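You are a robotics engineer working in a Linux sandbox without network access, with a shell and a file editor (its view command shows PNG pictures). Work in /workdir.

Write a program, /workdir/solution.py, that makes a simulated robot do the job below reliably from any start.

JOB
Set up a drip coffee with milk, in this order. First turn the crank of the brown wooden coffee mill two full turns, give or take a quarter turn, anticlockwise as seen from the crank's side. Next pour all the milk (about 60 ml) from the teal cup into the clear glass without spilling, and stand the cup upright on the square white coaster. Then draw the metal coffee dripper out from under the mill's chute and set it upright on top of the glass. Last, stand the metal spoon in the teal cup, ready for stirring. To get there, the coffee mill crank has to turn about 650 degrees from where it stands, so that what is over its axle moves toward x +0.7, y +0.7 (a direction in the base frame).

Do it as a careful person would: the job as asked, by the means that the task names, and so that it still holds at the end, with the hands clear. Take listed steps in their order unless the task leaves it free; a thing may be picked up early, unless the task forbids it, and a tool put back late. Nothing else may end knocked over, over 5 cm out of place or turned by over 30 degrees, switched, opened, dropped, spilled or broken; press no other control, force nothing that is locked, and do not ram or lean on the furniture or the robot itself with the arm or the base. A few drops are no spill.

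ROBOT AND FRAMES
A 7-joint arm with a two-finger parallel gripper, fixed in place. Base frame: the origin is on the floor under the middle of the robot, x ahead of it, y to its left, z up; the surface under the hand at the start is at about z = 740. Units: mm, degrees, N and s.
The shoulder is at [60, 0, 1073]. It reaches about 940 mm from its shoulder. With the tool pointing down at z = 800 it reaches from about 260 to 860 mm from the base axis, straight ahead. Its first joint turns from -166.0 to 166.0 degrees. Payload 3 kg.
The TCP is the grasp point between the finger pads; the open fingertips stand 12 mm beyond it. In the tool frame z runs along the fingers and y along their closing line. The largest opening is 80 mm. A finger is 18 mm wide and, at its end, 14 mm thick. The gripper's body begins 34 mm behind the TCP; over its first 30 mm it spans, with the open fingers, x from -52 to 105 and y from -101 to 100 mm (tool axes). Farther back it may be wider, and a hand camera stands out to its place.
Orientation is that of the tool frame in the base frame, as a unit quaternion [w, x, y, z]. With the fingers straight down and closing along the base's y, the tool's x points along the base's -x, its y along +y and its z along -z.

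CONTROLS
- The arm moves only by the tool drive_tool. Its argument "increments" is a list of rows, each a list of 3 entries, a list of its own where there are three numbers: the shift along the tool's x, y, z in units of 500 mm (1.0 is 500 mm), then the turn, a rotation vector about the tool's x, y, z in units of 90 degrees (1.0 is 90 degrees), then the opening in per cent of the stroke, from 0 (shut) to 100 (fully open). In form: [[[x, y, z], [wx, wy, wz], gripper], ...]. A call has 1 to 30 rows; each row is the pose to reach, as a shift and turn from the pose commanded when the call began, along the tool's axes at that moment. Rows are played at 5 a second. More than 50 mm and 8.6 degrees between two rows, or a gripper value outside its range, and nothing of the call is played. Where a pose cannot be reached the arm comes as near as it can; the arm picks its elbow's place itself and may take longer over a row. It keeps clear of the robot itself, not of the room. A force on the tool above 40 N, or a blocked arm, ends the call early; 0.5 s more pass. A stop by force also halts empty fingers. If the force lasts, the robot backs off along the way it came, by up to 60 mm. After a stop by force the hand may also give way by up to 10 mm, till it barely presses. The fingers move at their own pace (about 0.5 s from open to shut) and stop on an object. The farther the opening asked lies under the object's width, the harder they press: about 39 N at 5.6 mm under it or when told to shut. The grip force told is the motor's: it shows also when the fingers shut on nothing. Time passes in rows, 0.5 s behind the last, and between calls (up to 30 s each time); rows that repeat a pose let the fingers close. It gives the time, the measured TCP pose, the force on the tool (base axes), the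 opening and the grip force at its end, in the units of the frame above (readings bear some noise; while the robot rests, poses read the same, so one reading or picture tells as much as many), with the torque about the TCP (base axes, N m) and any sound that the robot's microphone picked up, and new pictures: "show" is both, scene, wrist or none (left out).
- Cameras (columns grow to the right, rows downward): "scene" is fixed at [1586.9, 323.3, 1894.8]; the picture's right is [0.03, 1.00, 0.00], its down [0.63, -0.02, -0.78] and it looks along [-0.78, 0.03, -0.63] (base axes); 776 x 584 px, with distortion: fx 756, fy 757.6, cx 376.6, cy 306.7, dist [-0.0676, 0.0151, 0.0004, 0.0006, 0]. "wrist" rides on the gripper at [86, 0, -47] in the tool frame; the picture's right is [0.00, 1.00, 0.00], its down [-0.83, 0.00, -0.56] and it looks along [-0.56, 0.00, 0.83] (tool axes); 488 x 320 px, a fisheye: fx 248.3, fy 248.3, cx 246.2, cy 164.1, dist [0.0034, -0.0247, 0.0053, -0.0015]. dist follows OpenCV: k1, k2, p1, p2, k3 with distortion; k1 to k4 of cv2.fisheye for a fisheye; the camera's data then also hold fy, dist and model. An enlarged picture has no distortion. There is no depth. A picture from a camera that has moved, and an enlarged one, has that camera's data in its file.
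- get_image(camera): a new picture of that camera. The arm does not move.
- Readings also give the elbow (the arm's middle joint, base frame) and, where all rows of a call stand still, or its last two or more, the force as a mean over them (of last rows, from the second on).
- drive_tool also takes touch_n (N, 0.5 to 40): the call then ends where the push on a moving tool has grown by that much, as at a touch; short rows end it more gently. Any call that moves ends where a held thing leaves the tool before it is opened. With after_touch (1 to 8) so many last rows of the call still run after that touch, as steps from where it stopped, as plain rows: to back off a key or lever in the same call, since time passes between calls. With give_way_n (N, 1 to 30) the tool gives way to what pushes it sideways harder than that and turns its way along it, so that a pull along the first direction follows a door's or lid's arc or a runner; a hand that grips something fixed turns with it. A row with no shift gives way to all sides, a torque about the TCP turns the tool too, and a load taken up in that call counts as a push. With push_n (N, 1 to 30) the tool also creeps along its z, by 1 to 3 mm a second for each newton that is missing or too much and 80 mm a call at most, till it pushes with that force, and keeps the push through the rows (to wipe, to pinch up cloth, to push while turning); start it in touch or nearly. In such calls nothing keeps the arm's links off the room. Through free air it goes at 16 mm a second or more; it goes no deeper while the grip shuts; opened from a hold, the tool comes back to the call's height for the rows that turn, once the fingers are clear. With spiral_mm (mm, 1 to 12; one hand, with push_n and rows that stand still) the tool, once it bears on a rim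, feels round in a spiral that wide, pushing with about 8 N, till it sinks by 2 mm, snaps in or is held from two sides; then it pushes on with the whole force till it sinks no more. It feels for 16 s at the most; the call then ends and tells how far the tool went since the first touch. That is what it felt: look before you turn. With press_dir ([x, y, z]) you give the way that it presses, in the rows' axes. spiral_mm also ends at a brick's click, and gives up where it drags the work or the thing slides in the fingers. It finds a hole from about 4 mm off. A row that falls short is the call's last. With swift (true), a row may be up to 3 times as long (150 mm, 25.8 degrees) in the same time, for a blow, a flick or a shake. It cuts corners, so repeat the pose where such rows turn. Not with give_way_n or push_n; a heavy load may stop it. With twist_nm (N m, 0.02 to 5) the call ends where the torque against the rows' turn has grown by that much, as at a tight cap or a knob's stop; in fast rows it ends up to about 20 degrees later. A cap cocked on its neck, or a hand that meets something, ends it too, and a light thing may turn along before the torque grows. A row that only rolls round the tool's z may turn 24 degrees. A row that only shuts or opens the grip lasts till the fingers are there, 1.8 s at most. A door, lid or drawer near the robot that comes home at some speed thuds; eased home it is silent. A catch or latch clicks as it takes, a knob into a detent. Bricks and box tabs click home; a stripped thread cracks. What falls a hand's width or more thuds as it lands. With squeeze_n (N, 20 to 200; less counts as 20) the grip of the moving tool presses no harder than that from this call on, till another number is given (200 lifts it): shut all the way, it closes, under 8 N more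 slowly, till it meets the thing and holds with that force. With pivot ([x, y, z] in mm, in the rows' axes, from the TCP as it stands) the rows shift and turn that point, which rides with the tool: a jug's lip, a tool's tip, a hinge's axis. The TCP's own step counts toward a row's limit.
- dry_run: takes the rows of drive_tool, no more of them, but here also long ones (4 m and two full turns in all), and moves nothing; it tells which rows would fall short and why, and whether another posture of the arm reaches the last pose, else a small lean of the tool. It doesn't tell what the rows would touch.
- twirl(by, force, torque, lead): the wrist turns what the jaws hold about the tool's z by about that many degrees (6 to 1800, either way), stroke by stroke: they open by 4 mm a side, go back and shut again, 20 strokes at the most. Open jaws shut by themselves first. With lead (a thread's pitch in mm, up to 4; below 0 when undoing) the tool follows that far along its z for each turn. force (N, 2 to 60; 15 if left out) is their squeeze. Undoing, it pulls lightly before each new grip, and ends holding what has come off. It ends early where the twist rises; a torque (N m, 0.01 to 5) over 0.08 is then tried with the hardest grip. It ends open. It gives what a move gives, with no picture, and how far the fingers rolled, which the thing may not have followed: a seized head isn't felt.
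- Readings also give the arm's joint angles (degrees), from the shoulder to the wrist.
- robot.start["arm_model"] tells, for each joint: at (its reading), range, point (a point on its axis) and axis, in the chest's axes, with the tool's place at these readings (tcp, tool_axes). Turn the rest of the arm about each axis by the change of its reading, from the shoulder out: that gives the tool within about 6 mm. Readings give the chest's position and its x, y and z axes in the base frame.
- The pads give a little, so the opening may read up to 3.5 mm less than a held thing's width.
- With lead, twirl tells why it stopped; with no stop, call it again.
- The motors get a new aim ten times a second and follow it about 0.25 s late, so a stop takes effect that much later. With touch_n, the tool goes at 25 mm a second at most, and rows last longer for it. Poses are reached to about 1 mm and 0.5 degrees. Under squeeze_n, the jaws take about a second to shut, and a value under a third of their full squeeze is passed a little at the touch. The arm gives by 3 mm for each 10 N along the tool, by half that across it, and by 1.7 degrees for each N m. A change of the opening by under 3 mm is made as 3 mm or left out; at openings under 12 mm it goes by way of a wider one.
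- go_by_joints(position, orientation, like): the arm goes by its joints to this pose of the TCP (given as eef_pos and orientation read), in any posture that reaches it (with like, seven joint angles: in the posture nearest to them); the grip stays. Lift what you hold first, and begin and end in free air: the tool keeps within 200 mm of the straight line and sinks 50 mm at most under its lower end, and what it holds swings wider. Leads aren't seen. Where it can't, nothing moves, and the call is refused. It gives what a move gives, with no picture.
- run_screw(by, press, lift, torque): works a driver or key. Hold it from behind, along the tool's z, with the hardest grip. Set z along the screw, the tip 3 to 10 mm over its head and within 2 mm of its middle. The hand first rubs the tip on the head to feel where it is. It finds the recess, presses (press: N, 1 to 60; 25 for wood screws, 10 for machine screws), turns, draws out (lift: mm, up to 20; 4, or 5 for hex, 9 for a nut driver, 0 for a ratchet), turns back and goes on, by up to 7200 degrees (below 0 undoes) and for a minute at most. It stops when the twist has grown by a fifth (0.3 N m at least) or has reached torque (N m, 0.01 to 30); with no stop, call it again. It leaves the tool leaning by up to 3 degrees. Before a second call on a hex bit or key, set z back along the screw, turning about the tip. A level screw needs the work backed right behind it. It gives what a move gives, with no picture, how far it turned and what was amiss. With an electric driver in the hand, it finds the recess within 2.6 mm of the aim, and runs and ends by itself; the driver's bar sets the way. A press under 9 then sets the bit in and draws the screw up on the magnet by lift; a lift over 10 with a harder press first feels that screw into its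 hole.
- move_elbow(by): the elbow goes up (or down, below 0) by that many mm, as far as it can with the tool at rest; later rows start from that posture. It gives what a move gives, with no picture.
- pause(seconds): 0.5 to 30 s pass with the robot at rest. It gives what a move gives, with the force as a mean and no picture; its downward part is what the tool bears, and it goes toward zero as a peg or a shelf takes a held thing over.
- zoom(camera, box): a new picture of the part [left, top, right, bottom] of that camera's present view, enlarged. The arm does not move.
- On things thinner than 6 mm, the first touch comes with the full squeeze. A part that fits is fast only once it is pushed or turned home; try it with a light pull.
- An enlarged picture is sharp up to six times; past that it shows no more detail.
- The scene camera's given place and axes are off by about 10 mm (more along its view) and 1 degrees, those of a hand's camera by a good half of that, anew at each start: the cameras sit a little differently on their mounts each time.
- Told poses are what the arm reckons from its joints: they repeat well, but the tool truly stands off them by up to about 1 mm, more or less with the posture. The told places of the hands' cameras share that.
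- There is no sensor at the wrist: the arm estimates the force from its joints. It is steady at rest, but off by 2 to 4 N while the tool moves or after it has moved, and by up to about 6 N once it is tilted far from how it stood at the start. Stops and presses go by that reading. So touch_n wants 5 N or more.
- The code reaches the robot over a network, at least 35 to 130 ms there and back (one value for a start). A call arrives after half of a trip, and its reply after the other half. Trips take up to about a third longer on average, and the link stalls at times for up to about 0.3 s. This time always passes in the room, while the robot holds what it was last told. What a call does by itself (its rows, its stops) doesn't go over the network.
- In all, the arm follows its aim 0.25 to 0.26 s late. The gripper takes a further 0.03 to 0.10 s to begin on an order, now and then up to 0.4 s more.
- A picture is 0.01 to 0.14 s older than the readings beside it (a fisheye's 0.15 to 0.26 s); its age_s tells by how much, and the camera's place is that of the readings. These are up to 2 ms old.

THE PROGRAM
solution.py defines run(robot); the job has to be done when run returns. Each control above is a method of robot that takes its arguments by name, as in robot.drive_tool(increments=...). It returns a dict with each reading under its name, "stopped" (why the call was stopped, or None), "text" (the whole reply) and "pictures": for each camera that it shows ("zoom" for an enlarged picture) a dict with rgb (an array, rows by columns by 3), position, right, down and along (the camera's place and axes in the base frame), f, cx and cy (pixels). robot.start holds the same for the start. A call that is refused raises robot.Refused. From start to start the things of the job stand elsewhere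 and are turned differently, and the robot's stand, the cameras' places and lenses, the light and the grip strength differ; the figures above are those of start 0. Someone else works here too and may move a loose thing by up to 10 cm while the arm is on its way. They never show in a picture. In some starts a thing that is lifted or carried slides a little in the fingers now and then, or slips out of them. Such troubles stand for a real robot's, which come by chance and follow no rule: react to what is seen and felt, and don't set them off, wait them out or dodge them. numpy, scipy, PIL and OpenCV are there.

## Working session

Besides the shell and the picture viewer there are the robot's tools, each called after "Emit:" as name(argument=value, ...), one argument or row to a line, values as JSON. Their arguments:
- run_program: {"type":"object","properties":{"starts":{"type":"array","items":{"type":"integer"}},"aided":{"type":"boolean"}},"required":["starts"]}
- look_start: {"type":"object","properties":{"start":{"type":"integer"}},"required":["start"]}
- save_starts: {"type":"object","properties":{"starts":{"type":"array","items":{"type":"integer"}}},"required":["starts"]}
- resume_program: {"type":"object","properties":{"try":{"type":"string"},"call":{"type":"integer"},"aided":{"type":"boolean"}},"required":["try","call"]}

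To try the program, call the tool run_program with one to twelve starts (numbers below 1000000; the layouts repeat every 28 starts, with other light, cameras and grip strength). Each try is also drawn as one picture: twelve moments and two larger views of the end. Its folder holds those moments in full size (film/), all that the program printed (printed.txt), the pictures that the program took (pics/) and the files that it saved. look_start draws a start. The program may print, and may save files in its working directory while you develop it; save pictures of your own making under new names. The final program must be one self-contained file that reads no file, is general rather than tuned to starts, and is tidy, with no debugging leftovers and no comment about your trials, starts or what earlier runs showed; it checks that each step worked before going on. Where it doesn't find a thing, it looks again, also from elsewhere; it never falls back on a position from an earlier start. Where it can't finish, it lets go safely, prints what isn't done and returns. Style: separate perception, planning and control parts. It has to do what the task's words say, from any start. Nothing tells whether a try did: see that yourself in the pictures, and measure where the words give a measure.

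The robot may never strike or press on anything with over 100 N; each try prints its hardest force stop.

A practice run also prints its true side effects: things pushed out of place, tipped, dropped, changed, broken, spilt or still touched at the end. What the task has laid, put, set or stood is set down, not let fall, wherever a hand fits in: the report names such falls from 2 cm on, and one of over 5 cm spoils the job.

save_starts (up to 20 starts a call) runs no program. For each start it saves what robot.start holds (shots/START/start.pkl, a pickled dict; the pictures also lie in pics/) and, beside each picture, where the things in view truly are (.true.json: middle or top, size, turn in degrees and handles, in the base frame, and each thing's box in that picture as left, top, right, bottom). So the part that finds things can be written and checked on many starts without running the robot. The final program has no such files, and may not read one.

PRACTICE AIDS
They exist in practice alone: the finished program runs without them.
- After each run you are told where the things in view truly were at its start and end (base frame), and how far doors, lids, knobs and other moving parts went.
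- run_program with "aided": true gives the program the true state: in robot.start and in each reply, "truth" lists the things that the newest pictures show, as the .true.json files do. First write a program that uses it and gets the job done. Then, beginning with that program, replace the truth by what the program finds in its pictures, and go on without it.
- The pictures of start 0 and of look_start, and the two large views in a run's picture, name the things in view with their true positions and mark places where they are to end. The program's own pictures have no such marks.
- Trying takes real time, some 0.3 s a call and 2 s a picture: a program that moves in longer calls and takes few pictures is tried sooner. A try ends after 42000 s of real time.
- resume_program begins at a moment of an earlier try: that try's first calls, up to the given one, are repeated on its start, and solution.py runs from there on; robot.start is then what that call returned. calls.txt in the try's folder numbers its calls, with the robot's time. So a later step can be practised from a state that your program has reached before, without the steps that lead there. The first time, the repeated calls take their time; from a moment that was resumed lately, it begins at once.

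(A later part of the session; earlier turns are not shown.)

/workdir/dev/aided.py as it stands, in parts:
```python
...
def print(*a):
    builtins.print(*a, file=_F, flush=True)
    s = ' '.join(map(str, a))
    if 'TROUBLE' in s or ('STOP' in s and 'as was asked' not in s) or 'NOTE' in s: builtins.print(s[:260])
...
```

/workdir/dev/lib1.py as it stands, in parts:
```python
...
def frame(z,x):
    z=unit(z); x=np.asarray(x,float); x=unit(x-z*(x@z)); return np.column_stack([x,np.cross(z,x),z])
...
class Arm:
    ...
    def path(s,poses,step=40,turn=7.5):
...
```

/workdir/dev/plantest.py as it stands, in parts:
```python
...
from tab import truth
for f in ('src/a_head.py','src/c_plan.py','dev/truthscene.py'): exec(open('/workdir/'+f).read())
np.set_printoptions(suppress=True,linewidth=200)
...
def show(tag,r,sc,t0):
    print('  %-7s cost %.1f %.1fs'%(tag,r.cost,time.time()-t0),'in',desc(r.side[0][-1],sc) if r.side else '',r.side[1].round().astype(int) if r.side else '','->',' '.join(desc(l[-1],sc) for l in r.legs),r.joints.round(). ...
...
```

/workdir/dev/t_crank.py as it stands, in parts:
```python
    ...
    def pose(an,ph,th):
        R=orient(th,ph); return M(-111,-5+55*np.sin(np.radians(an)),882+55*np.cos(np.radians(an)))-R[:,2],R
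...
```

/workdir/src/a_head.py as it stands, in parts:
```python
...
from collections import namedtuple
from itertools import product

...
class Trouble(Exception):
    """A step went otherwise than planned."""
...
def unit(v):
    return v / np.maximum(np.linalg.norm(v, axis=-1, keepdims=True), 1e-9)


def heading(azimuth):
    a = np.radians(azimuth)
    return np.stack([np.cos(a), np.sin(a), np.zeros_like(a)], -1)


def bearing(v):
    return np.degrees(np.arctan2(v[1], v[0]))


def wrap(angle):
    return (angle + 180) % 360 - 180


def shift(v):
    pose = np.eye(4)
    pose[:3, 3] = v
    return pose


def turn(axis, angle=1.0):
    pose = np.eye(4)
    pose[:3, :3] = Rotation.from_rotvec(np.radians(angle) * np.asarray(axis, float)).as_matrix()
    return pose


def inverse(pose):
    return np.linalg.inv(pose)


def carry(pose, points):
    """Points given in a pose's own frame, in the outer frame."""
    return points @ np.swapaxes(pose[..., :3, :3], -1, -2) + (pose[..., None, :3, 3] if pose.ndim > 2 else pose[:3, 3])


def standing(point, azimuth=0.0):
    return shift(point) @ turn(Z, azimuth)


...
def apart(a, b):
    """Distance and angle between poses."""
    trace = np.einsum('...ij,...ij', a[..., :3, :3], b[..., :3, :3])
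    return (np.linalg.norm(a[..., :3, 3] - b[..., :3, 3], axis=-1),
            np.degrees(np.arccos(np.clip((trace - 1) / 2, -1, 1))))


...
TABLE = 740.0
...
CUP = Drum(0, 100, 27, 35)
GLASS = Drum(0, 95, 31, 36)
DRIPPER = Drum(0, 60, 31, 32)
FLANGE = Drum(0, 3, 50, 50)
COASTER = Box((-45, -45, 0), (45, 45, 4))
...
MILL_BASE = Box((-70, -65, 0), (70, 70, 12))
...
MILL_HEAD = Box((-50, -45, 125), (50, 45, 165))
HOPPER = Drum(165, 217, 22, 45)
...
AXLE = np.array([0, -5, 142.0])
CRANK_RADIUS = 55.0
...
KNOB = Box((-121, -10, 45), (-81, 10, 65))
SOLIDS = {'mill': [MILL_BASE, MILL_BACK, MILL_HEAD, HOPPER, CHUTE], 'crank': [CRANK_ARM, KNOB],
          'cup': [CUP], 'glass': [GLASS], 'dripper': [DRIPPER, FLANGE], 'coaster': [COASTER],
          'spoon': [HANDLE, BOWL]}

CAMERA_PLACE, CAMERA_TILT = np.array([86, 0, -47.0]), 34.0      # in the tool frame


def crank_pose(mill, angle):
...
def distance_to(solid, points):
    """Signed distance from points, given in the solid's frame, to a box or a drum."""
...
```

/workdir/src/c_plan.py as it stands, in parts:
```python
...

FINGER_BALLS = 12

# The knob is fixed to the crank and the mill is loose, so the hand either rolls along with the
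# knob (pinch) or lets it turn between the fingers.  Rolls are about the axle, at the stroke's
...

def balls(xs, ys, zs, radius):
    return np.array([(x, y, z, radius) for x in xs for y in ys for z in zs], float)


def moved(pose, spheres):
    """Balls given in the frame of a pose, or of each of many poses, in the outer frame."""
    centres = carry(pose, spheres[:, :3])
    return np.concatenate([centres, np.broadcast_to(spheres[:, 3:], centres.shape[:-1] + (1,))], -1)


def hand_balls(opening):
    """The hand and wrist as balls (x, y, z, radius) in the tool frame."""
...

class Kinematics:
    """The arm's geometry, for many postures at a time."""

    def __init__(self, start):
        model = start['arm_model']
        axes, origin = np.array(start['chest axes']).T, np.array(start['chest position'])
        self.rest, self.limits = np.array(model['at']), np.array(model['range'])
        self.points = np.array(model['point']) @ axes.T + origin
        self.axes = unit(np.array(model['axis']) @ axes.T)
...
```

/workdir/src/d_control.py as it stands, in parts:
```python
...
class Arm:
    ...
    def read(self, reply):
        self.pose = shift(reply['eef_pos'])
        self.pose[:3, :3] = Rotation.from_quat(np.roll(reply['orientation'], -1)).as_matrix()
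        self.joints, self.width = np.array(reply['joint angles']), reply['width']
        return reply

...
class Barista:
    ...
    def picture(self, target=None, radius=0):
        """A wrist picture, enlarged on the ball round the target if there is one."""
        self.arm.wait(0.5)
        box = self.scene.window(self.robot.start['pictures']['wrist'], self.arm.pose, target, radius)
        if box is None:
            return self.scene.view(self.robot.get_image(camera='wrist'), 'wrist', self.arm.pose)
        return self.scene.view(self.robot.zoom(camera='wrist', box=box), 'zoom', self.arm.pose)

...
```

View /workdir/pics/a.png

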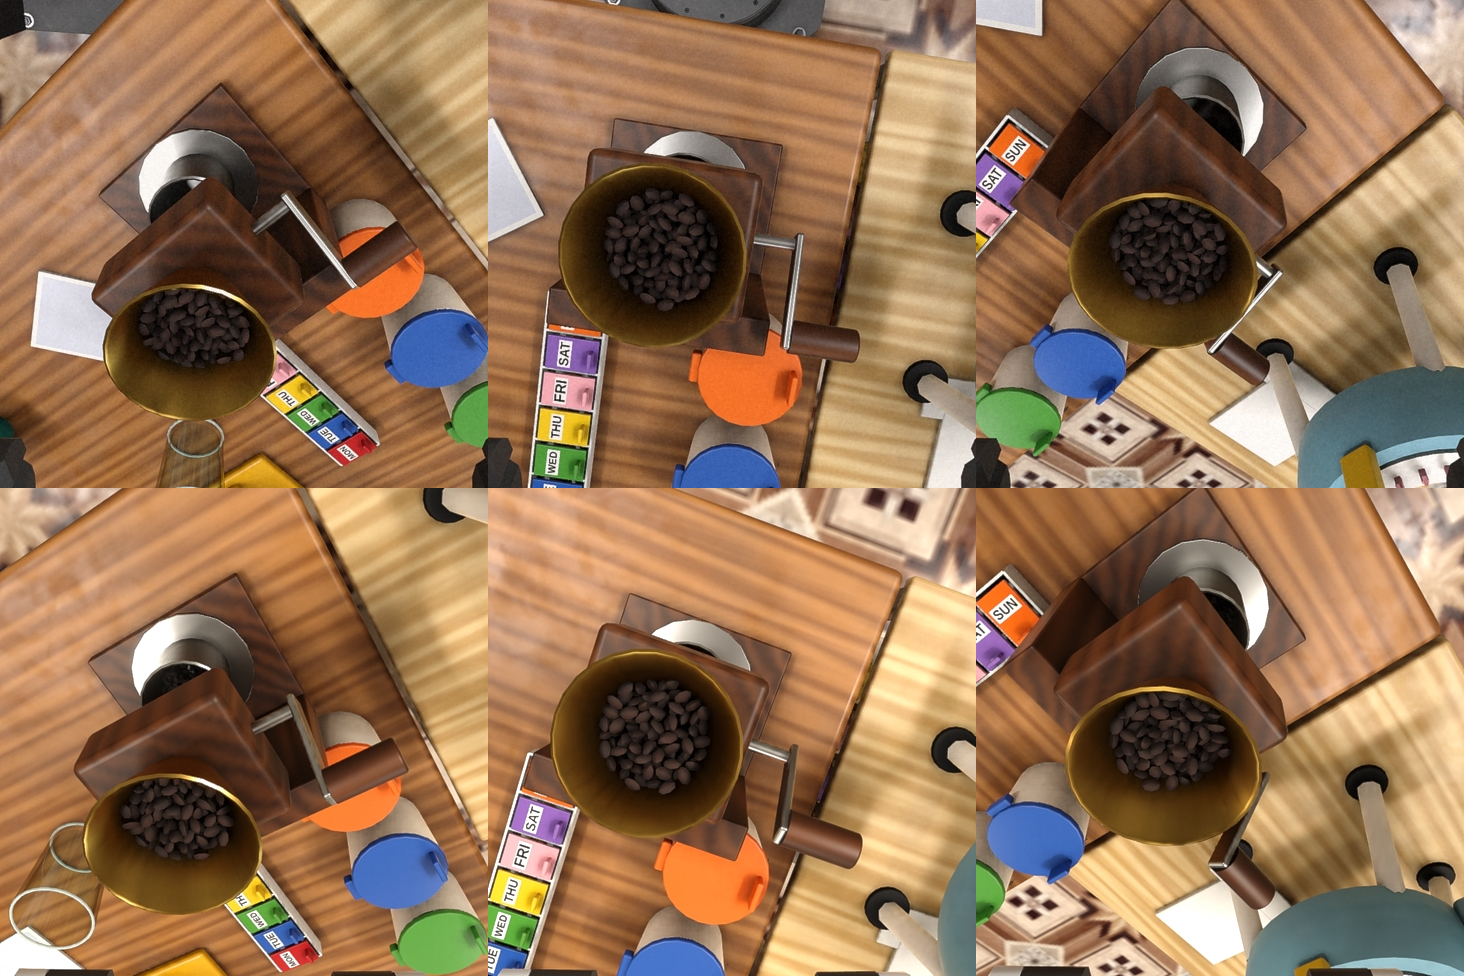

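```bash
cd /workdir && python - <<'E'
# move the ball models to the shapes part
p=open('src/c_plan.py').read()
i=p.index('def balls('); j=p.index('class Kinematics')
blk=p[i:j]; p=p[:i]+p[j:]
p=p.replace('FINGER_BALLS = 12\n\n','')
open('src/c_plan.py','w').write(p)
h=open('src/a_head.py').read().rstrip('\n')+'\n\n\n'+blk
h=h.replace("CAMERA_PLACE, CAMERA_TILT = np.array([86, 0, -47.0]), 34.0      # in the tool frame\n","CAMERA_PLACE, CAMERA_TILT = np.array([86, 0, -47.0]), 34.0      # in the tool frame\nFINGER_BALLS = 12       # the first of the hand's balls\n")
open('src/a_head.py','w').write(h)
E
cat > src/b1_view.py <<'E'
# ======================================================================================
# Perception
# ======================================================================================

class View:
    """A picture of the wrist camera, as logarithms of its colours, with the hand blanked out."""

    def __init__(self, picture, tool, opening, mount):
        self.rgb, self.tool = picture['rgb'], tool
        self.lens = np.float32(picture['dist']) if picture.get('model') == 'fisheye' else None
        self.focal = np.float32([picture['f'], picture.get('fy', picture['f'])])
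        self.centre = np.float32([picture['cx'], picture['cy']])
        told = shift(picture['position'])
        told[:3, :3] = Rotation.from_matrix(np.c_[picture['right'], picture['down'], picture['along']]).as_matrix()
        self.in_tool = inverse(tool) @ told
        self.remount(mount)
        self.logs = np.log(np.float32(self.rgb) + 10)
        self.open = np.ones(self.rgb.shape[:2], np.uint8)
        self.blurred = {}
        if self.lens is not None:
            rows, columns = np.indices(self.open.shape)
            self.open[np.hypot(columns - self.centre[0], rows - self.centre[1]) > 1.02 * self.focal[0]] = 0
        self.blank(moved(tool, hand_balls(opening)[:FINGER_BALLS + 14]) + [0, 0, 0, 3])

    def remount(self, mount):
        """The mount is how the camera truly sits, against where it is told to be, in the tool frame."""
        self.pose = self.tool @ mount @ self.in_tool
        self.eye, self.from_base = self.pose[:3, 3], np.float32(inverse(self.pose))

    def blank(self, spheres):
        """Take no notice of the part of the picture that the balls cover."""
        for pixel, ball in zip(self.project(spheres[:, :3]), spheres):
            size = self.focal[0] * np.arctan(ball[3] / np.linalg.norm(ball[:3] - self.eye))
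            if np.abs(pixel).max() < 2000:
                cv2.circle(self.open, np.int32(pixel), int(size + 1), 0, -1)

    def project(self, points):
        local = carry(self.from_base, np.float32(points))
        x, y, z = local[..., 0], local[..., 1], np.maximum(local[..., 2], 1e-3)
        if self.lens is None:
            scale = 1 / z
        else:
            off = np.sqrt(x * x + y * y) + 1e-6
            angle = np.arctan(off / z)
            scale = angle * np.polyval([*self.lens[::-1], np.float32(1)], angle * angle) / off
        return np.stack([x * scale * self.focal[0] + self.centre[0], y * scale * self.focal[1] + self.centre[1]], -1)

    def rays(self, pixels):
        """Directions in the camera's own frame."""
        flat = (np.reshape(pixels, (-1, 2)) - self.centre) / self.focal
        if self.lens is not None:
            flat = cv2.fisheye.undistortPoints(flat[None], np.eye(3), np.float64(self.lens))[0]
        return unit(np.c_[flat, np.ones(len(flat))])

    def colours(self, points, blur):
        """Colours at rows of points, blurred by so many mm; not a number where the picture shows none."""
        pixels = blur * self.focal[0] / np.linalg.norm(points[0, 0] - self.eye)
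        sigma = 0.5 * 1.4 ** max(0, round(np.log(2 * pixels + 1e-3) / np.log(1.4)))
        if sigma not in self.blurred:
            self.blurred[sigma] = np.where(self.open[..., None], cv2.GaussianBlur(self.logs, None, sigma), np.float32(np.nan))
        return cv2.remap(self.blurred[sigma], self.project(points), None, cv2.INTER_LINEAR, borderValue=[np.nan] * 3)


def calibrate(views):
    """The camera's mount, from features that several views share: their rays have to meet."""
    sift = cv2.SIFT_create(contrastThreshold=0.02, enable_precise_upscale=True)
    features = []
    for view in views:
        spots, marks = sift.detectAndCompute(cv2.cvtColor(view.rgb, cv2.COLOR_RGB2GRAY), view.open)
        features.append((view.rays([spot.pt for spot in spots]), marks))
    pairs, rays = [], []
    for i, j in combinations(range(len(views)), 2):
        if np.linalg.norm(views[i].eye - views[j].eye) > 20:
            for best, second in cv2.BFMatcher().knnMatch(features[i][1], features[j][1], k=2):
                if best.distance < 0.8 * second.distance:
                    pairs.append((i, j))
                    rays.append((features[i][0][best.queryIdx], features[j][0][best.trainIdx]))
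    pairs, rays = np.array(pairs), np.array(rays)

    def mount(error):
        return shift(CAMERA_PLACE + error[:3]) @ turn(error[3:]) @ shift(-CAMERA_PLACE)

    def misses(error):
        poses = np.array([view.tool @ mount(error) @ view.in_tool for view in views])[pairs]
        sights = np.einsum('nkij,nkj->nki', poses[..., :3, :3], rays)
        planes = np.cross(unit(poses[:, 1, :3, 3] - poses[:, 0, :3, 3])[:, None], sights)
        return 400 * (planes[:, 0] * sights[:, 1]).sum(1) / np.sqrt((planes ** 2).sum((1, 2)))

    error = np.zeros(6)
    likely = np.abs(misses(error)) < 16
    for scale in (3, 1, 0.4):
        error = least_squares(lambda e: np.r_[misses(e)[likely], e[:3] / 20, e[3:] / 2], error,
                              loss='cauchy', f_scale=scale, x_scale=[1, 1, 1, 0.1, 0.1, 0.1]).x
    if (np.abs(misses(error)) < 1).sum() < 60:
        raise Trouble('the pictures share too few features to find how the camera sits')
    return mount(error)

E
sed -i 's/from itertools import product/from itertools import combinations, product/' src/a_head.py
cat > dev/pt.py <<'E'
import sys,glob,pickle,time,os
for f in ['src/a_head.py']+sorted(glob.glob('/workdir/src/b*.py')): exec(compile(open(os.path.join('/workdir',f)).read(),f,'exec'))
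np.set_printoptions(suppress=True,linewidth=200,precision=2)
NAMES = {'cup': 'tooth mug', 'glass': 'glass', 'coaster': 'blank coaster', 'dripper': 'coffee dripper', 'spoon': 'spoon'}
def true_pose(T,name):
    if name=='mill':
        c=T['coffee mill crank']; ax=np.array(c['axis']); yaw=bearing(-ax)
        if 'coffee mill' in T and abs(wrap(T['coffee mill']['yaw']-yaw))<2: yaw=T['coffee mill']['yaw']
        m=standing(c['pivot'],yaw)@shift([70,5,-142]); m[2,3]=TABLE; return m
    t=T[NAMES[name]]; c=t['centre']; return standing([c[0],c[1],t['foot_top_z'][0]],t['yaw'])
def load(run):
    d=sorted(glob.glob('/workdir/runs/%s'%run))[0]; L=pickle.load(open(d+'/log.pkl','rb'))
    if os.path.exists(d+'/mount.npy'): M=np.load(d+'/mount.npy')
    else:
        M=calibrate([View(e['pic'],e['tool'],e['opening'],np.eye(4)) for e in L[:8]]); np.save(d+'/mount.npy',M)
    for e in L: e['view']=View(e['pic'],e['tool'],e['opening'],M)
    return L,M
RUNS=[os.path.basename(os.path.dirname(p)) for p in sorted(glob.glob('/workdir/runs/*/log.pkl')) if '010_' not in p]
def save(ims,cols,name='a'):
    ims=[np.uint8(np.clip(np.nan_to_num(i),0,255)) for i in ims]; ims=[np.dstack([i]*3) if i.ndim==2 else i for i in ims]
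    H=max(i.shape[0] for i in ims); W=max(i.shape[1] for i in ims); ims=[np.pad(i,((0,H-i.shape[0]),(0,W-i.shape[1]),(0,0))) for i in ims]
    while len(ims)%cols: ims.append(ims[0]*0)
    cv2.imwrite('/workdir/pics/%s.png'%name,np.vstack([np.hstack(ims[i:i+cols]) for i in range(0,len(ims),cols)])[...,::-1])
E
cat > dev/t1.py <<'E'
exec(open('/workdir/dev/pt.py').read())
for r in RUNS:
    t=time.time(); L,M=load(r); e=inverse(shift(CAMERA_PLACE))@M@shift(CAMERA_PLACE)
    print(r,e[:3,3],Rotation.from_matrix(e[:3,:3]).as_rotvec(degrees=True),'%.1f'%(time.time()-t),L[0]['pic']['f'],[np.median(e['pic']['rgb'][...,0]) for e in L[:3]])
L,M=load('013_start5')
save([e['view'].rgb*(0.4+0.6*e['view'].open[...,None]) for e in (L[0],L[8],L[11],L[20],L[-2],L[-1])],3)
E
python dev/t1.py
```

```text
Traceback (most recent call last):
  File "/workdir/dev/t1.py", line 3, in <module>
    t=time.time(); L,M=load(r); e=inverse(shift(CAMERA_PLACE))@M@shift(CAMERA_PLACE)
                       ~~~~^^^
  File "<string>", line 15, in load
KeyError: 'pic'
```

View /workdir/pics/a.png

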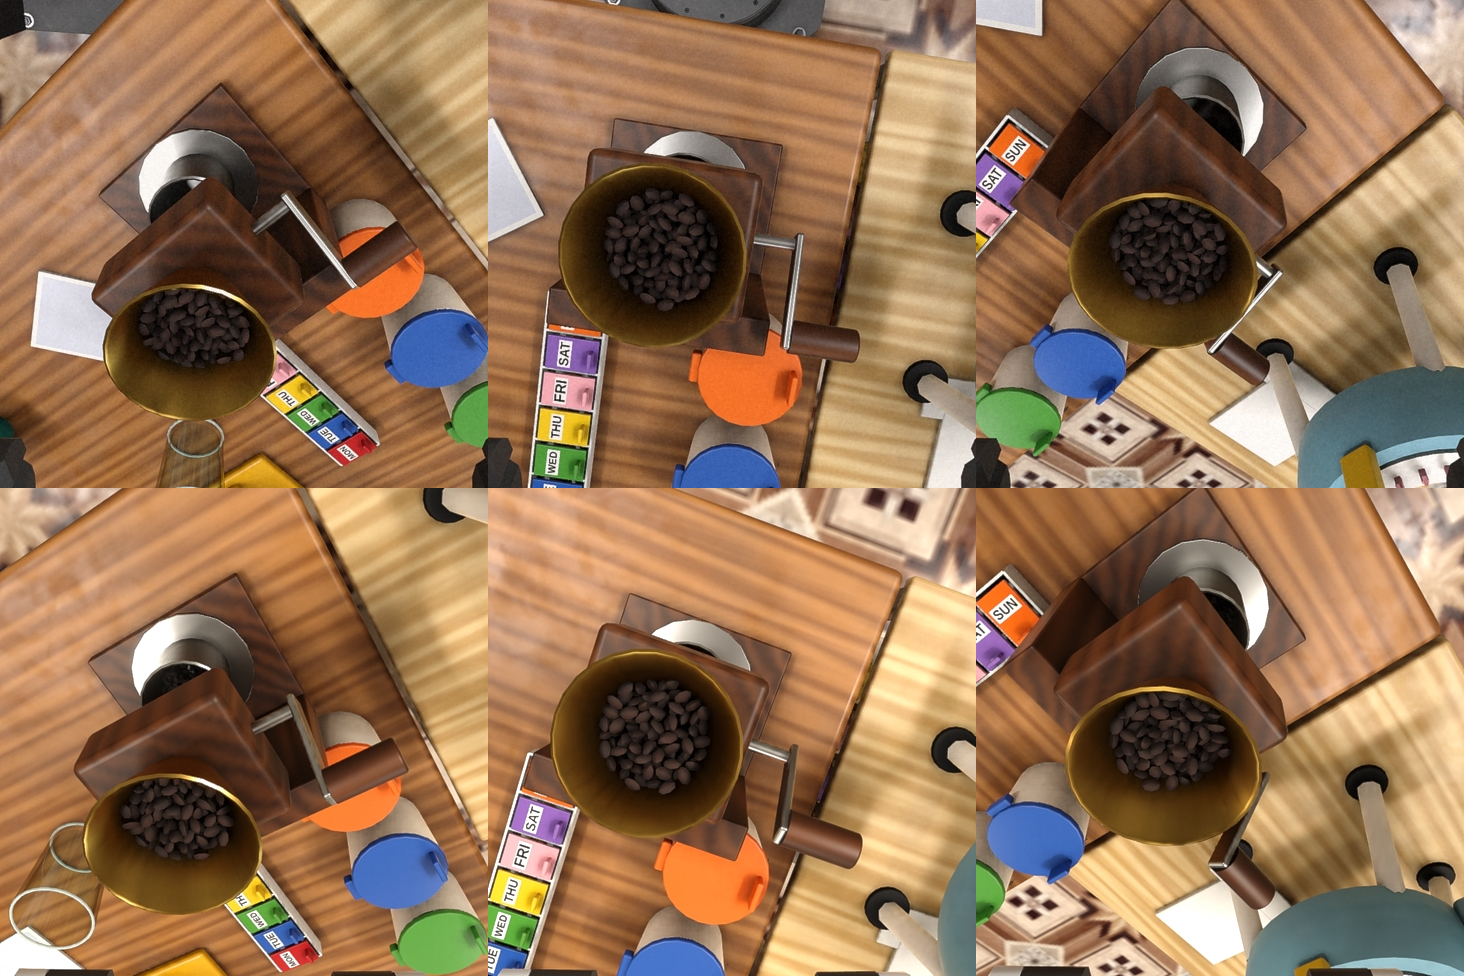

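```bash
cd /workdir && sed -i "s/if '010_' not in p\]/if int(p.split('\/')[3][:3])>10]/" dev/pt.py && python dev/t1.py
```

```text
011_start6 [ 1.55  0.44 -1.44] [-0.51  0.05 -0.06] 3.3 248.3 [np.float64(152.0), np.float64(148.0), np.float64(165.0)]
012_start0 [-1.96  1.42 19.25] [-0.32 -0.23 -0.21] 3.2 248.3 [np.float64(137.0), np.float64(142.0), np.float64(136.0)]
012_start1 [-0.94  1.56 -2.25] [-0.35 -0.27 -0.4 ] 2.7 248.3 [np.float64(181.0), np.float64(197.0), np.float64(198.0)]
012_start4 [ 0.55  0.97 -0.13] [ 0.19 -0.14  0.26] 3.5 248.3 [np.float64(131.0), np.float64(137.0), np.float64(154.0)]
013_start10 [ 4.88  1.14 -2.38] [-0.13  0.2  -0.1 ] 3.0 248.3 [np.float64(152.0), np.float64(162.0), np.float64(167.0)]
013_start2 [2.43 3.6  4.18] [ 0.18 -0.   -0.34] 3.1 248.3 [np.float64(147.0), np.float64(141.0), np.float64(162.0)]
013_start3 [-6.63 -0.61  0.89] [-0.28  0.81 -0.12] 2.9 248.3 [np.float64(132.0), np.float64(133.0), np.float64(137.0)]
013_start32 [-0.05 -1.23 -1.23] [-0.13  0.01  0.12] 3.4 248.3 [np.float64(142.0), np.float64(133.0), np.float64(131.0)]
013_start5 [ 4.24  0.29 -3.8 ] [ 0.   -0.31  0.26] 3.2 248.3 [np.float64(147.0), np.float64(136.0), np.float64(143.0)]
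013_start7 [-7.15 -6.24  4.9 ] [-0.48 -0.06 -0.62] 2.5 248.3 [np.float64(146.0), np.float64(162.0), np.float64(115.0)]
```

View /workdir/pics/a.png

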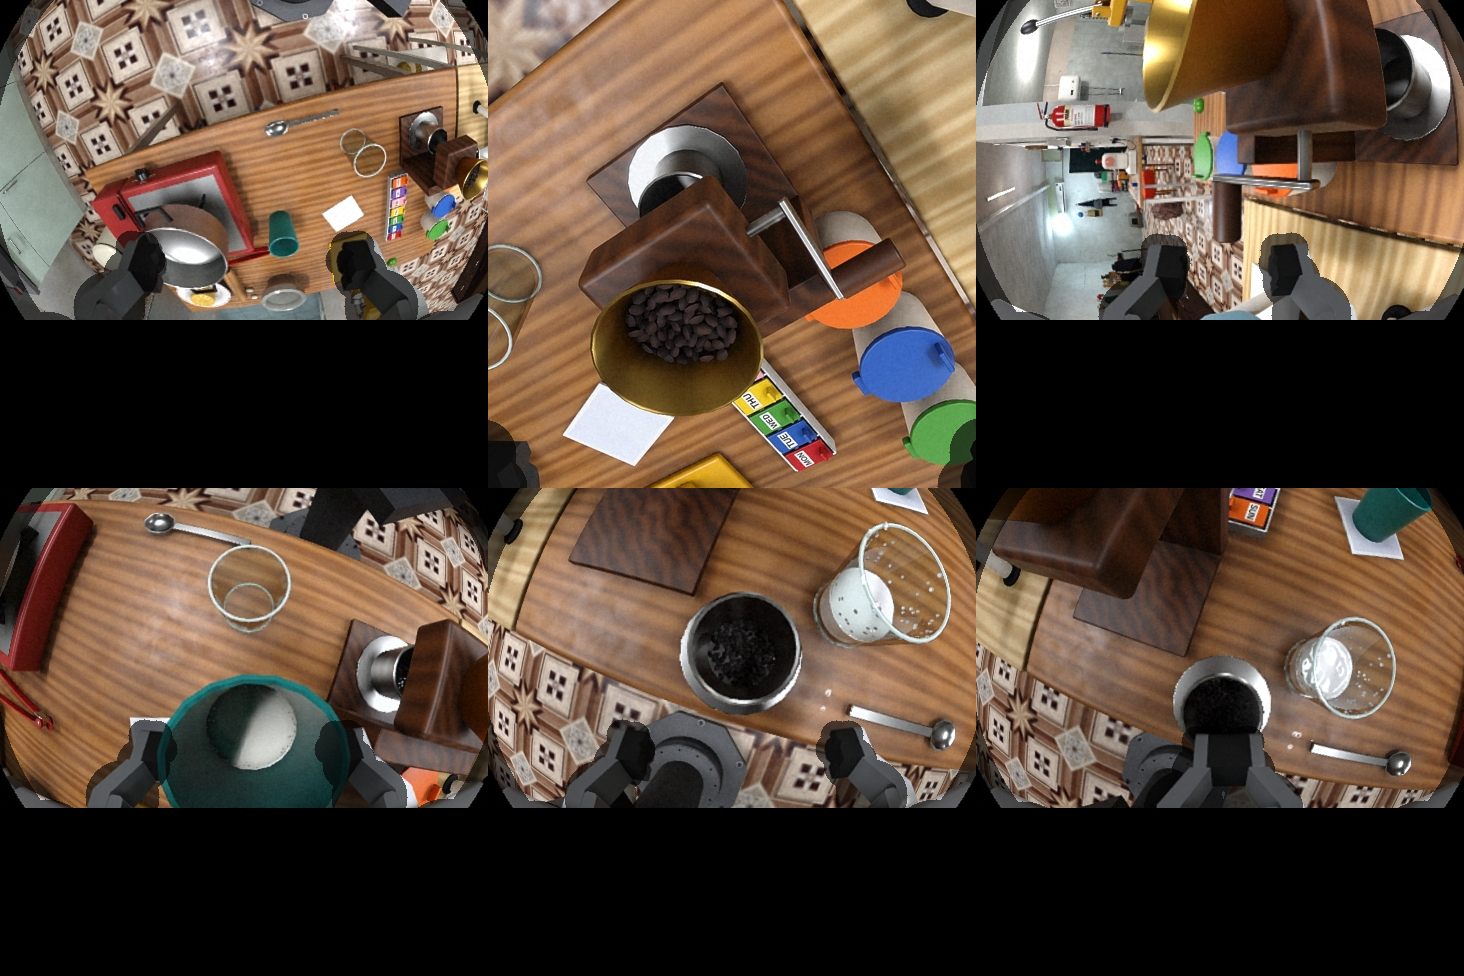

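```bash
cd /workdir && cat > dev/t2.py <<'E'
exec(open('/workdir/dev/pt.py').read())
# mean rectified pictures of each thing in its own frame
def rect(v,P,z,half=70,res=.5):
    g=np.arange(-half,half,res); x,y=np.meshgrid(g,-g); pts=carry(P,np.stack([x,y,0*x+z],-1))
    return np.exp(v.colours(pts,0.01))-10
acc={}
for r in RUNS:
    L,M=load(r)
    for e in L[8:]:
        for name,z in (('cup',100),('glass',95),('dripper',60),('dripper',2),('coaster',4),('spoon',10),('mill',217),('mill',165),('mill',12),('glass',3)):
            if (NAMES.get(name) or 'coffee mill crank') not in e['fresh'] or e['held']==name: continue
            P=true_pose(e['truth'],name); v=e['view']
            if name=='dripper' and P[2,3]==752: continue
            if name=='glass' and e['step']!='pour': continue
            if name=='spoon' and e['truth']['spoon']['centre'][2]>750: continue
            if name=='coaster' and e['step'] not in('pour','grind'): continue
            d=v.eye-carry(P,Z*z); px=v.project(carry(P,Z*z))
            if unit(d)[2]<.8 or px.min()<40 or px[0]>440 or px[1]>v.open.shape[0]-50: continue
            acc.setdefault((name,z),[]).append(np.float16(rect(v,P,z,90 if name in('spoon','mill') else 70,.5 if name in('spoon','mill') else 70/180)))
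ims=[]
for k,a in acc.items():
    im=np.nanmedian(np.float32(a),0); print(k,len(a)); im=np.uint8(np.clip(np.nan_to_num(im),0,255)).copy(); cv2.putText(im,str(k),(3,14),0,.5,(0,255,0),1); ims.append(im)
    if k[0] in('cup','glass','dripper') or k==('mill',217):
        res=.5 if k[0]=='mill' else 70/180; r0={'cup':35,'glass':35 if k[1]>9 else 30,'dripper':32 if k[1]>9 else 50,'mill':45}[k[0]]
        for rr in np.arange(r0-5,r0+4.1,1):
            a_=np.linspace(0,6.28,90); print('   ',rr,cv2.remap(im,np.float32(180+rr/res*np.cos(a_))[None],np.float32(180+rr/res*np.sin(a_))[None],cv2.INTER_LINEAR)[0].mean(0).round().astype(int),end='')
        print()
save(ims,4,'b')
E
python dev/t2.py 2>&1 | grep -v Warn
```

```text
('mill', 165) 70
('mill', 12) 104
('mill', 217) 44
    40.0 [72 47 14]    41.0 [80 53 15]    42.0 [93 63 19]    43.0 [109  78  30]    44.0 [117  84  37]    45.0 [118  84  42]    46.0 [114  80  47]    47.0 [113  78  51]    48.0 [112  78  52]    49.0 [113  77  52]
('glass', 95) 45
    30.0 [137 102  66]    31.0 [138 105  70]    32.0 [144 119  90]    33.0 [173 161 139]    34.0 [201 198 178]    35.0 [199 190 170]    36.0 [172 145 116]    37.0 [158 122  84]    38.0 [157 115  74]    39.0 [160 114  72]
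('coaster', 4) 40
('spoon', 10) 66
('glass', 3) 59
    25.0 [135 100  67]    26.0 [134 100  67]    27.0 [133 104  73]    28.0 [138 117  92]    29.0 [149 134 111]    30.0 [156 144 121]    31.0 [151 133 108]    32.0 [141 113  83]    33.0 [137 103  71]    34.0 [140 102  67]
('cup', 100) 84
    30.0 [40 89 80]    31.0 [ 47 100  90]    32.0 [ 53 118 108]    33.0 [ 61 129 117]    34.0 [ 75 131 115]    35.0 [101 126 103]    36.0 [128 121  90]    37.0 [145 117  81]    38.0 [151 114  77]    39.0 [153 113  75]
('dripper', 60) 33
    27.0 [24 19 15]    28.0 [27 22 17]    29.0 [43 39 32]    30.0 [86 82 71]    31.0 [111 105  92]    32.0 [121 112  99]    33.0 [124 110  94]    34.0 [126 106  84]    35.0 [131 105  81]    36.0 [137 106  79]
('dripper', 2) 34
    45.0 [120 112 101]    46.0 [127 120 108]    47.0 [132 123 110]    48.0 [130 117 102]    49.0 [128 106  85]    50.0 [131 102  76]    51.0 [135 101  69]    52.0 [138  99  65]    53.0 [139  98  63]    54.0 [141  98  62]
```

View /workdir/pics/b.png

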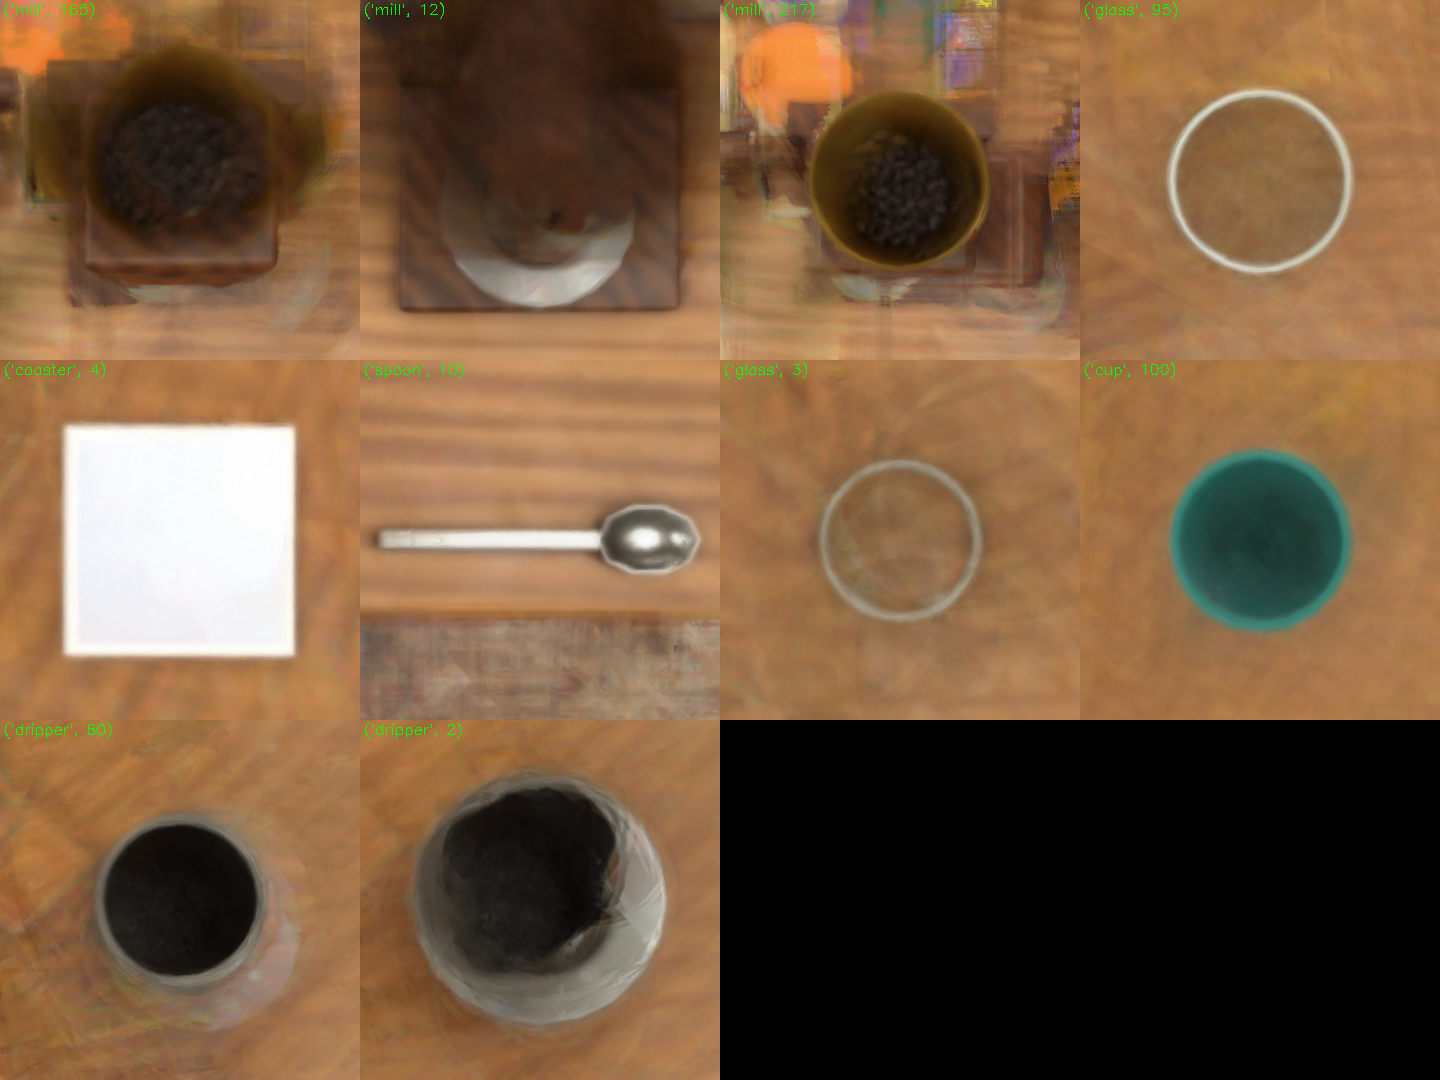

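```bash
cd /workdir && cat > src/b2_find.py <<'E'

# A thing is recognised by marks.  A mark is two points in the thing's frame and a weighting of
# the colours; it agrees with a picture if the first point has more of that than the second.
TEAL, GREY, BRASS = np.array([-2, 2, 0]), np.array([-2.8, 0, 2.8]), np.array([0, 3.3, -3.3])
PALE, DARK = np.array([0, 0, 2.5]), np.array([-1.4, -0.7, 0])


def ring(radius, z, count=32):
    """Points on an edge, and the way outward at each."""
    outward = heading(np.arange(count) * 360 / count)
    return outward * radius + Z * z, outward


def sides(box, z, spacing=12):
    (x0, y0, _), (x1, y1, _) = box
    corners = np.array([[x0, y0, z], [x1, y0, z], [x1, y1, z], [x0, y1, z], [x0, y0, z]], float)
    points, outward = [], []
    for start, end in zip(corners, corners[1:]):
        count = max(1, int(np.linalg.norm(end - start) / spacing))
        points += list(np.linspace(start, end, count + 2)[1:-1])
        outward += [unit(np.cross(end - start, Z))] * count
    return np.array(points), np.array(outward)


def rod(start, end, radius, eye, count=5):
    """The two edges that a rod shows to an eye."""
    axis = np.linspace(start, end, count)
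    aside = unit(np.cross(np.subtract(end, start), eye - axis))
    return np.vstack([axis + radius * aside, axis - radius * aside]), np.vstack([aside, -aside])


def across(edge, first, second, colour):
    points, outward = edge
    return np.hstack([points + first * outward, points + second * outward, np.tile(colour, (len(points), 1))])


def marks_of(name, gap, eye):
    """The gap is how far a mark's points lie from their edge: wide to search, narrow to measure."""
    def edge(line, colour, depth=10):
        return across(line, -min(gap, depth), gap, colour)

    def ridge(line, colour, width):
        return np.vstack([across(line, 0, side * (width / 2 + gap), colour) for side in (-1, 1)])

    if name == 'cup':
        parts = [edge(ring(35.2, CUP.top, 48), TEAL, 2), across(ring(31.5, CUP.top, 16), -gap, min(gap, 2), DARK),
                 across(ring(20, CUP.top - 10, 16), 10, 30, TEAL)]
    elif name == 'glass':
        parts = [ridge(ring(34.3, GLASS.top), PALE, 2.5), ridge(ring(30, 3, 8), PALE, 2.5)]
    elif name == 'dripper':
        parts = [across(ring(29.6, DRIPPER.top), -gap, min(gap, 1.3), DARK), edge(ring(49, FLANGE.top), GREY)]
    elif name == 'coaster':
        parts = [edge(sides(COASTER, COASTER.high[2]), PALE)]
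    elif name == 'spoon':
        outward = heading(np.arange(-135, 136, 22.5))
        parts = [edge(rod([-74, 0, 9], [24, 0, 9], 4.8, 1e3 * Z, 9), GREY, 4), edge((np.tile([-80, 0, 9], (3, 1)), -X), GREY),
                 edge((outward * [25, 17.5, 0] + [55, 0, 9], outward), GREY)]
    elif name == 'hopper':
        parts = [edge(ring(44.5, HOPPER.top), BRASS), across(ring(8, HOPPER.top - 25, 8), 25, 0, BRASS)]
    elif name == 'mill':
        parts = [marks_of('hopper', gap, eye), edge(rod(AXLE - 55 * X, AXLE - 72 * X, 4, eye), GREY, 4)]
        parts += [edge(sides(box, z, 16), DARK) for box in (MILL_BASE, MILL_HEAD) for z in (box.low[2], box.high[2])]
    else:
        near, far = (np.array([x, 0, CRANK_RADIUS]) for x in (KNOB.high[0], KNOB.low[0]))
        end = np.linspace(-6, 6, 4)[:, None] * unit(np.cross(X, eye - far)) + far
        parts = [edge(rod(near - 6 * X, far + 4 * X, 10, eye, 6), DARK), across((end, -X), -gap - 3, gap + 3, DARK),
                 edge(rod([-78, 0, 5], [-78, 0, 40], 5, eye), GREY, 4)]
    return np.vstack(parts)


def agreement(sightings, poses, blur):
    """How well the marks agree with their views, from -1 to 1, for each of many poses of the thing."""
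    total, count = np.zeros(len(poses)), np.zeros(len(poses))
    for view, marks in sightings:
        for part in np.array_split(np.arange(len(poses)), len(poses) // 4000 + 1):
            colours = view.colours(carry(np.float32(poses[part]), np.float32(marks[:, :6]).reshape(-1, 3)), blur)
            response = np.tanh(np.einsum('pmc,mc->pm', colours[:, ::2] - colours[:, 1::2], np.float32(marks[:, 6:])))
            total[part] += np.nansum(response, 1)
            count[part] += np.isfinite(response).sum(1)
    return total / np.maximum(count + 3, 0.4 * max(len(marks) for _, marks in sightings))


def unhidden(view, points, things):
    """Which points the things, given as (name, pose), do not hide from the view."""
    way = points[:, None] + unit(view.eye - points)[:, None] * np.geomspace(5, 300, 22)[:, None]
    ahead = np.linalg.norm(way - points[:, None], axis=-1) < np.linalg.norm(view.eye - points, axis=-1)[:, None]
    clear = np.ones(len(points), bool)
    for name, pose in things:
        local = carry(inverse(pose), way)
        for solid in SOLIDS[name]:
            clear &= ~(ahead & (distance_to(solid, local) < -1.5)).any(1)
    return clear


def sight(name, views, pose, gap, things=()):
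    """Each view with the marks of a thing that it can show."""
    sightings = []
    for view in views:
        marks = marks_of(name, gap, carry(inverse(pose), view.eye))
        sightings.append((view, marks[unhidden(view, carry(pose, (marks[:, :3] + marks[:, 3:6]) / 2), things)]))
    return [(view, marks) for view, marks in sightings if len(marks) > 3]


def refine(name, views, pose, nudges, things):
    """Climb to the pose that agrees best; nudges(size) are the small moves allowed, in the thing's frame."""
    score = 0
    for gap, sizes in ((3, (2, 1)), (1.5, (1, 0.5, 0.25))):
        own = [(name, pose)] if name in ('mill', 'dripper') else []
        sightings = sight(name, views, pose, gap, things + own)
        if not sightings:
            return pose, 0
        for size in sizes:
            moves = np.array([np.eye(4), *nudges(size), *nudges(-size)])
            for _ in range(6):
                scores = agreement(sightings, pose @ moves, gap / 2)
                pose, score = pose @ moves[scores.argmax()], scores.max()
                if scores.argmax() == 0:
                    break
    return pose, score


def on_the_flat(turning):
    return lambda size: [shift(size * X), shift(size * Y)] + [turn(Z, size)] * turning


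def search(name, views, poses, nudges, things, tries=4):
    """The best of many poses, refined, and its agreement."""
    marks = marks_of(name, 4, 1e3 * Z)
    for some, kept in ((marks[::3], len(poses) // 30 + 200), (marks, 200)):
        poses = poses[np.argsort(-agreement([(view, some) for view in views], poses, 2))[:kept]]
    found = []
    while len(poses) and len(found) < tries:
        found.append(refine(name, views, poses[0], nudges, things))
        length, angle = apart(poses, poses[0])
        poses = poses[(length > 12) | (angle > 15)]
    return max(found, key=lambda fit: fit[1])


def spread(middle, radius, step, azimuths=(0,)):
    """Upright poses all over a disc."""
    line = np.arange(-(radius // step), radius // step + 1) * step
    spots = np.stack(np.meshgrid(line, line, [0]), -1).reshape(-1, 3)
    spots = spots[np.linalg.norm(spots, axis=1) <= radius] + middle
    poses = np.tile(np.float32([turn(Z, azimuth) for azimuth in azimuths]), (len(spots), 1, 1))
    poses[:, :3, 3] = np.repeat(spots, len(azimuths), 0)
    return poses

E
cat > dev/t3.py <<'E'
exec(open('/workdir/dev/pt.py').read())
for r in RUNS:
    L,M=load(r); views=[e['view'] for e in L[:8]]; T=L[14]['truth']; T0=L[7]['truth']
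    mid=true_pose(T0,'mill')@shift([150,0,0]); mid=mid[:3,3]; out=r
    for name in ('hopper','cup','glass','coaster'):
        t=time.time(); poses=spread(mid,550,6 if name=='coaster' else 4,range(0,90,10) if name=='coaster' else (0,))
        P,s=search(name,views,poses,on_the_flat(name=='coaster'),[]); t=time.time()-t
        G=true_pose(T0,'mill' if name=='hopper' else name)
        Q,s2=search(name,views,poses[np.linalg.norm(poses[:,:2,3]-G[:2,3],axis=1)>30],on_the_flat(name=='coaster'),[])
        out+=' | %s %.1f %.2f (%.2f @%s) %.1fs'%(name,np.linalg.norm(P[:2,3]-G[:2,3]),s,s2,(inverse(true_pose(T0,'mill'))@Q)[:2,3].round(),t)
        if name=='hopper':
            P,s=search('mill',views,spread(P[:3,3],0,1,range(0,360,5)),on_the_flat(True),[],6); out+=' mill %.1f %.1f %.2f'%(*apart(P,G),s)
    print(out,flush=True)
E
python dev/t3.py
```

```text
011_start6 | hopper 4.1 0.45 (0.29 @[260. 302.]) 1.0s mill 3.7 1.8 0.27 | cup 0.9 0.56 (0.23 @[-59. 190.]) 1.5s | glass 0.9 0.56 (0.17 @[379. -34.]) 1.4s | coaster 0.7 0.72 (0.55 @[ 155. -496.]) 2.2s
012_start0 | hopper 1.7 0.44 (0.25 @[229. 462.]) 0.9s mill 3.9 2.5 0.26 | cup 1.3 0.55 (0.21 @[-60. 186.]) 1.4s | glass 1.0 0.53 (0.10 @[ 158. -121.]) 1.6s | coaster 1.6 0.74 (0.55 @[ 157. -494.]) 2.5s
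012_start1 | hopper 0.7 0.57 (0.20 @[272. 422.]) 1.3s mill 1.0 0.8 0.33 | cup 1.9 0.52 (0.24 @[-65. 293.]) 1.8s | glass 0.5 0.51 (0.15 @[310.  75.]) 1.6s | coaster 592.3 0.62 (0.62 @[ 114. -395.]) 2.4s
012_start4 | hopper 0.6 0.63 (0.20 @[255. 328.]) 1.0s mill 0.7 0.5 0.32 | cup 2.1 0.55 (0.25 @[-70. 292.]) 1.6s | glass 2.7 0.50 (0.20 @[379.  45.]) 1.5s | coaster 1.3 0.62 (0.57 @[  66. -345.]) 2.7s
013_start10 | hopper 1.6 0.57 (0.20 @[250. 361.]) 0.9s mill 0.8 0.0 0.33 | cup 2.6 0.54 (0.26 @[-60. 291.]) 1.8s | glass 1.0 0.60 (0.16 @[244. 118.]) 1.6s | coaster 0.7 0.73 (0.50 @[ 171. -396.]) 2.4s
013_start2 | hopper 2.3 0.43 (0.28 @[205. 298.]) 0.8s mill 3.6 2.0 0.26 | cup 2.2 0.53 (0.23 @[-57. 189.]) 1.5s | glass 0.9 0.53 (0.18 @[418.  57.]) 1.4s | coaster 0.6 0.70 (0.58 @[ 104. -550.]) 2.8s
013_start3 | hopper 2.7 0.58 (0.17 @[227. 235.]) 0.9s mill 2.8 1.5 0.33 | cup 2.4 0.59 (0.26 @[-60. 190.]) 1.3s | glass 1.5 0.56 (0.19 @[390.  36.]) 1.4s | coaster 2.2 0.82 (0.65 @[   5. -497.]) 2.3s
013_start32 | hopper 1.5 0.66 (0.20 @[259. 354.]) 0.9s mill 1.5 0.8 0.36 | cup 0.9 0.58 (0.28 @[-61. 297.]) 1.5s | glass 1.3 0.60 (0.17 @[381.  45.]) 1.5s | coaster 1.0 0.73 (0.56 @[   1. -345.]) 2.4s
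013_start5 | hopper 4.6 0.51 (0.25 @[202. 299.]) 0.9s mill 2.2 0.8 0.29 | cup 2.5 0.55 (0.25 @[-64. 192.]) 1.4s | glass 2.9 0.60 (0.18 @[406. 133.]) 1.5s | coaster 3.5 0.77 (0.61 @[  53. -495.]) 2.7s
013_start7 | hopper 3.3 0.48 (0.22 @[255. 298.]) 1.1s mill 2.4 1.3 0.28 | cup 2.1 0.55 (0.25 @[-57. 193.]) 1.9s | glass 1.2 0.63 (0.13 @[327.  40.]) 2.1s | coaster 1.1 0.73 (0.56 @[ 206. -445.]) 2.5s
```

```bash
cd /workdir && cat > src/b3_room.py <<'E'

def wood_like(colours, wood):
    """Whether colours could be the table's, in light or shade."""
    off = colours - wood
    return (np.abs(np.diff(off, axis=-1)).max(-1) < 0.14) & (off[..., 1] > -0.7) & (off[..., 1] < 0.4)


def heights_seen(view, others, wood):
    """A plane sweep: for every second pixel, the point at which the other views match this one best."""
    rows, columns = np.indices(view.open.shape)[:, ::2, ::2]
    sights = np.float32(view.rays(np.stack([columns, rows], -1)) @ view.pose[:3, :3].T).reshape(*rows.shape, 3)
    slopes = sights / np.maximum(-sights[..., 2:], 0.15)
    own = view.colours(view.eye + 400 * sights, 1.5)
    usable = np.isfinite(own[..., 0]) & (sights[..., 2] < -0.15)
    own = np.nan_to_num(own, nan=4)
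    guide = own - own.mean(-1, keepdims=True) * 0.6
    offsets = list(product(range(-4, 5, 2), repeat=2))
    kin = [np.exp(-np.abs(np.roll(guide, offset, (0, 1)) - guide).sum(-1) / 0.15) for offset in offsets]
    levels = np.r_[0, view.eye[2] - 1 / np.linspace(1 / (view.eye[2] - TABLE), 1 / 140, 90)]
    costs = []
    for level in levels:
        points = np.float32(view.eye + slopes * (view.eye[2] - level))
        misfits = []
        for other in others:
            off = other.colours(points, 1.5) - own
            unseen = np.isnan(off[..., 0])
            off[unseen] = 0
            misfit = np.abs(off - 0.7 * cv2.blur(off.mean(-1), (7, 7))[..., None]).sum(-1)
            misfits.append(cv2.blur(np.where(unseen, np.float32(0.5), np.minimum(misfit, 0.7)), (3, 3)))
        cost = np.sort(misfits, 0)[:3].mean(0)
        costs.append(sum(weight * np.roll(cost, offset, (0, 1)) for weight, offset in zip(kin, offsets)) / sum(kin))
    costs = np.array(costs)
    costs[:2] -= 0.03
    costs[1] -= 0.1 * wood_like(own, wood)
    level = np.where(usable & (costs.min(0) < 0.35), levels[costs.argmin(0)], np.nan)
    return view.eye + slopes * (view.eye[2] - level)[..., None]

E
cat > dev/t4.py <<'E'
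exec(open('/workdir/dev/pt.py').read())
L,M=load(sys.argv[1]); views=[e['view'] for e in L[:8]]; T=L[7]['truth']
P=np.concatenate([carry(true_pose(T,n),ring(70,0)[0]) for n in('cup','glass')])[None]
wood=np.nanmedian(np.concatenate([v.colours(P,3)[0] for v in views]),0); print(np.exp(wood)-10)
t=time.time(); D=[heights_seen(v,[o for o in views if o is not v],wood) for v in views]; print(time.time()-t)
pickle.dump(D,open('/tmp/D.pkl','wb'))
def col(z): return cv2.applyColorMap(np.uint8(np.clip(np.nan_to_num((z-700)/400*255),0,255)),cv2.COLORMAP_TURBO)[...,::-1]*np.isfinite(z)[...,None]
save([x for v,d in zip(views,D) for x in (cv2.resize(v.rgb,(366,240)),cv2.resize(col(d[...,2]),(366,240),interpolation=0))],4)
E
python dev/t4.py 013_start32
```

```text
[152.21 105.5   68.77]
23.463826894760132
```

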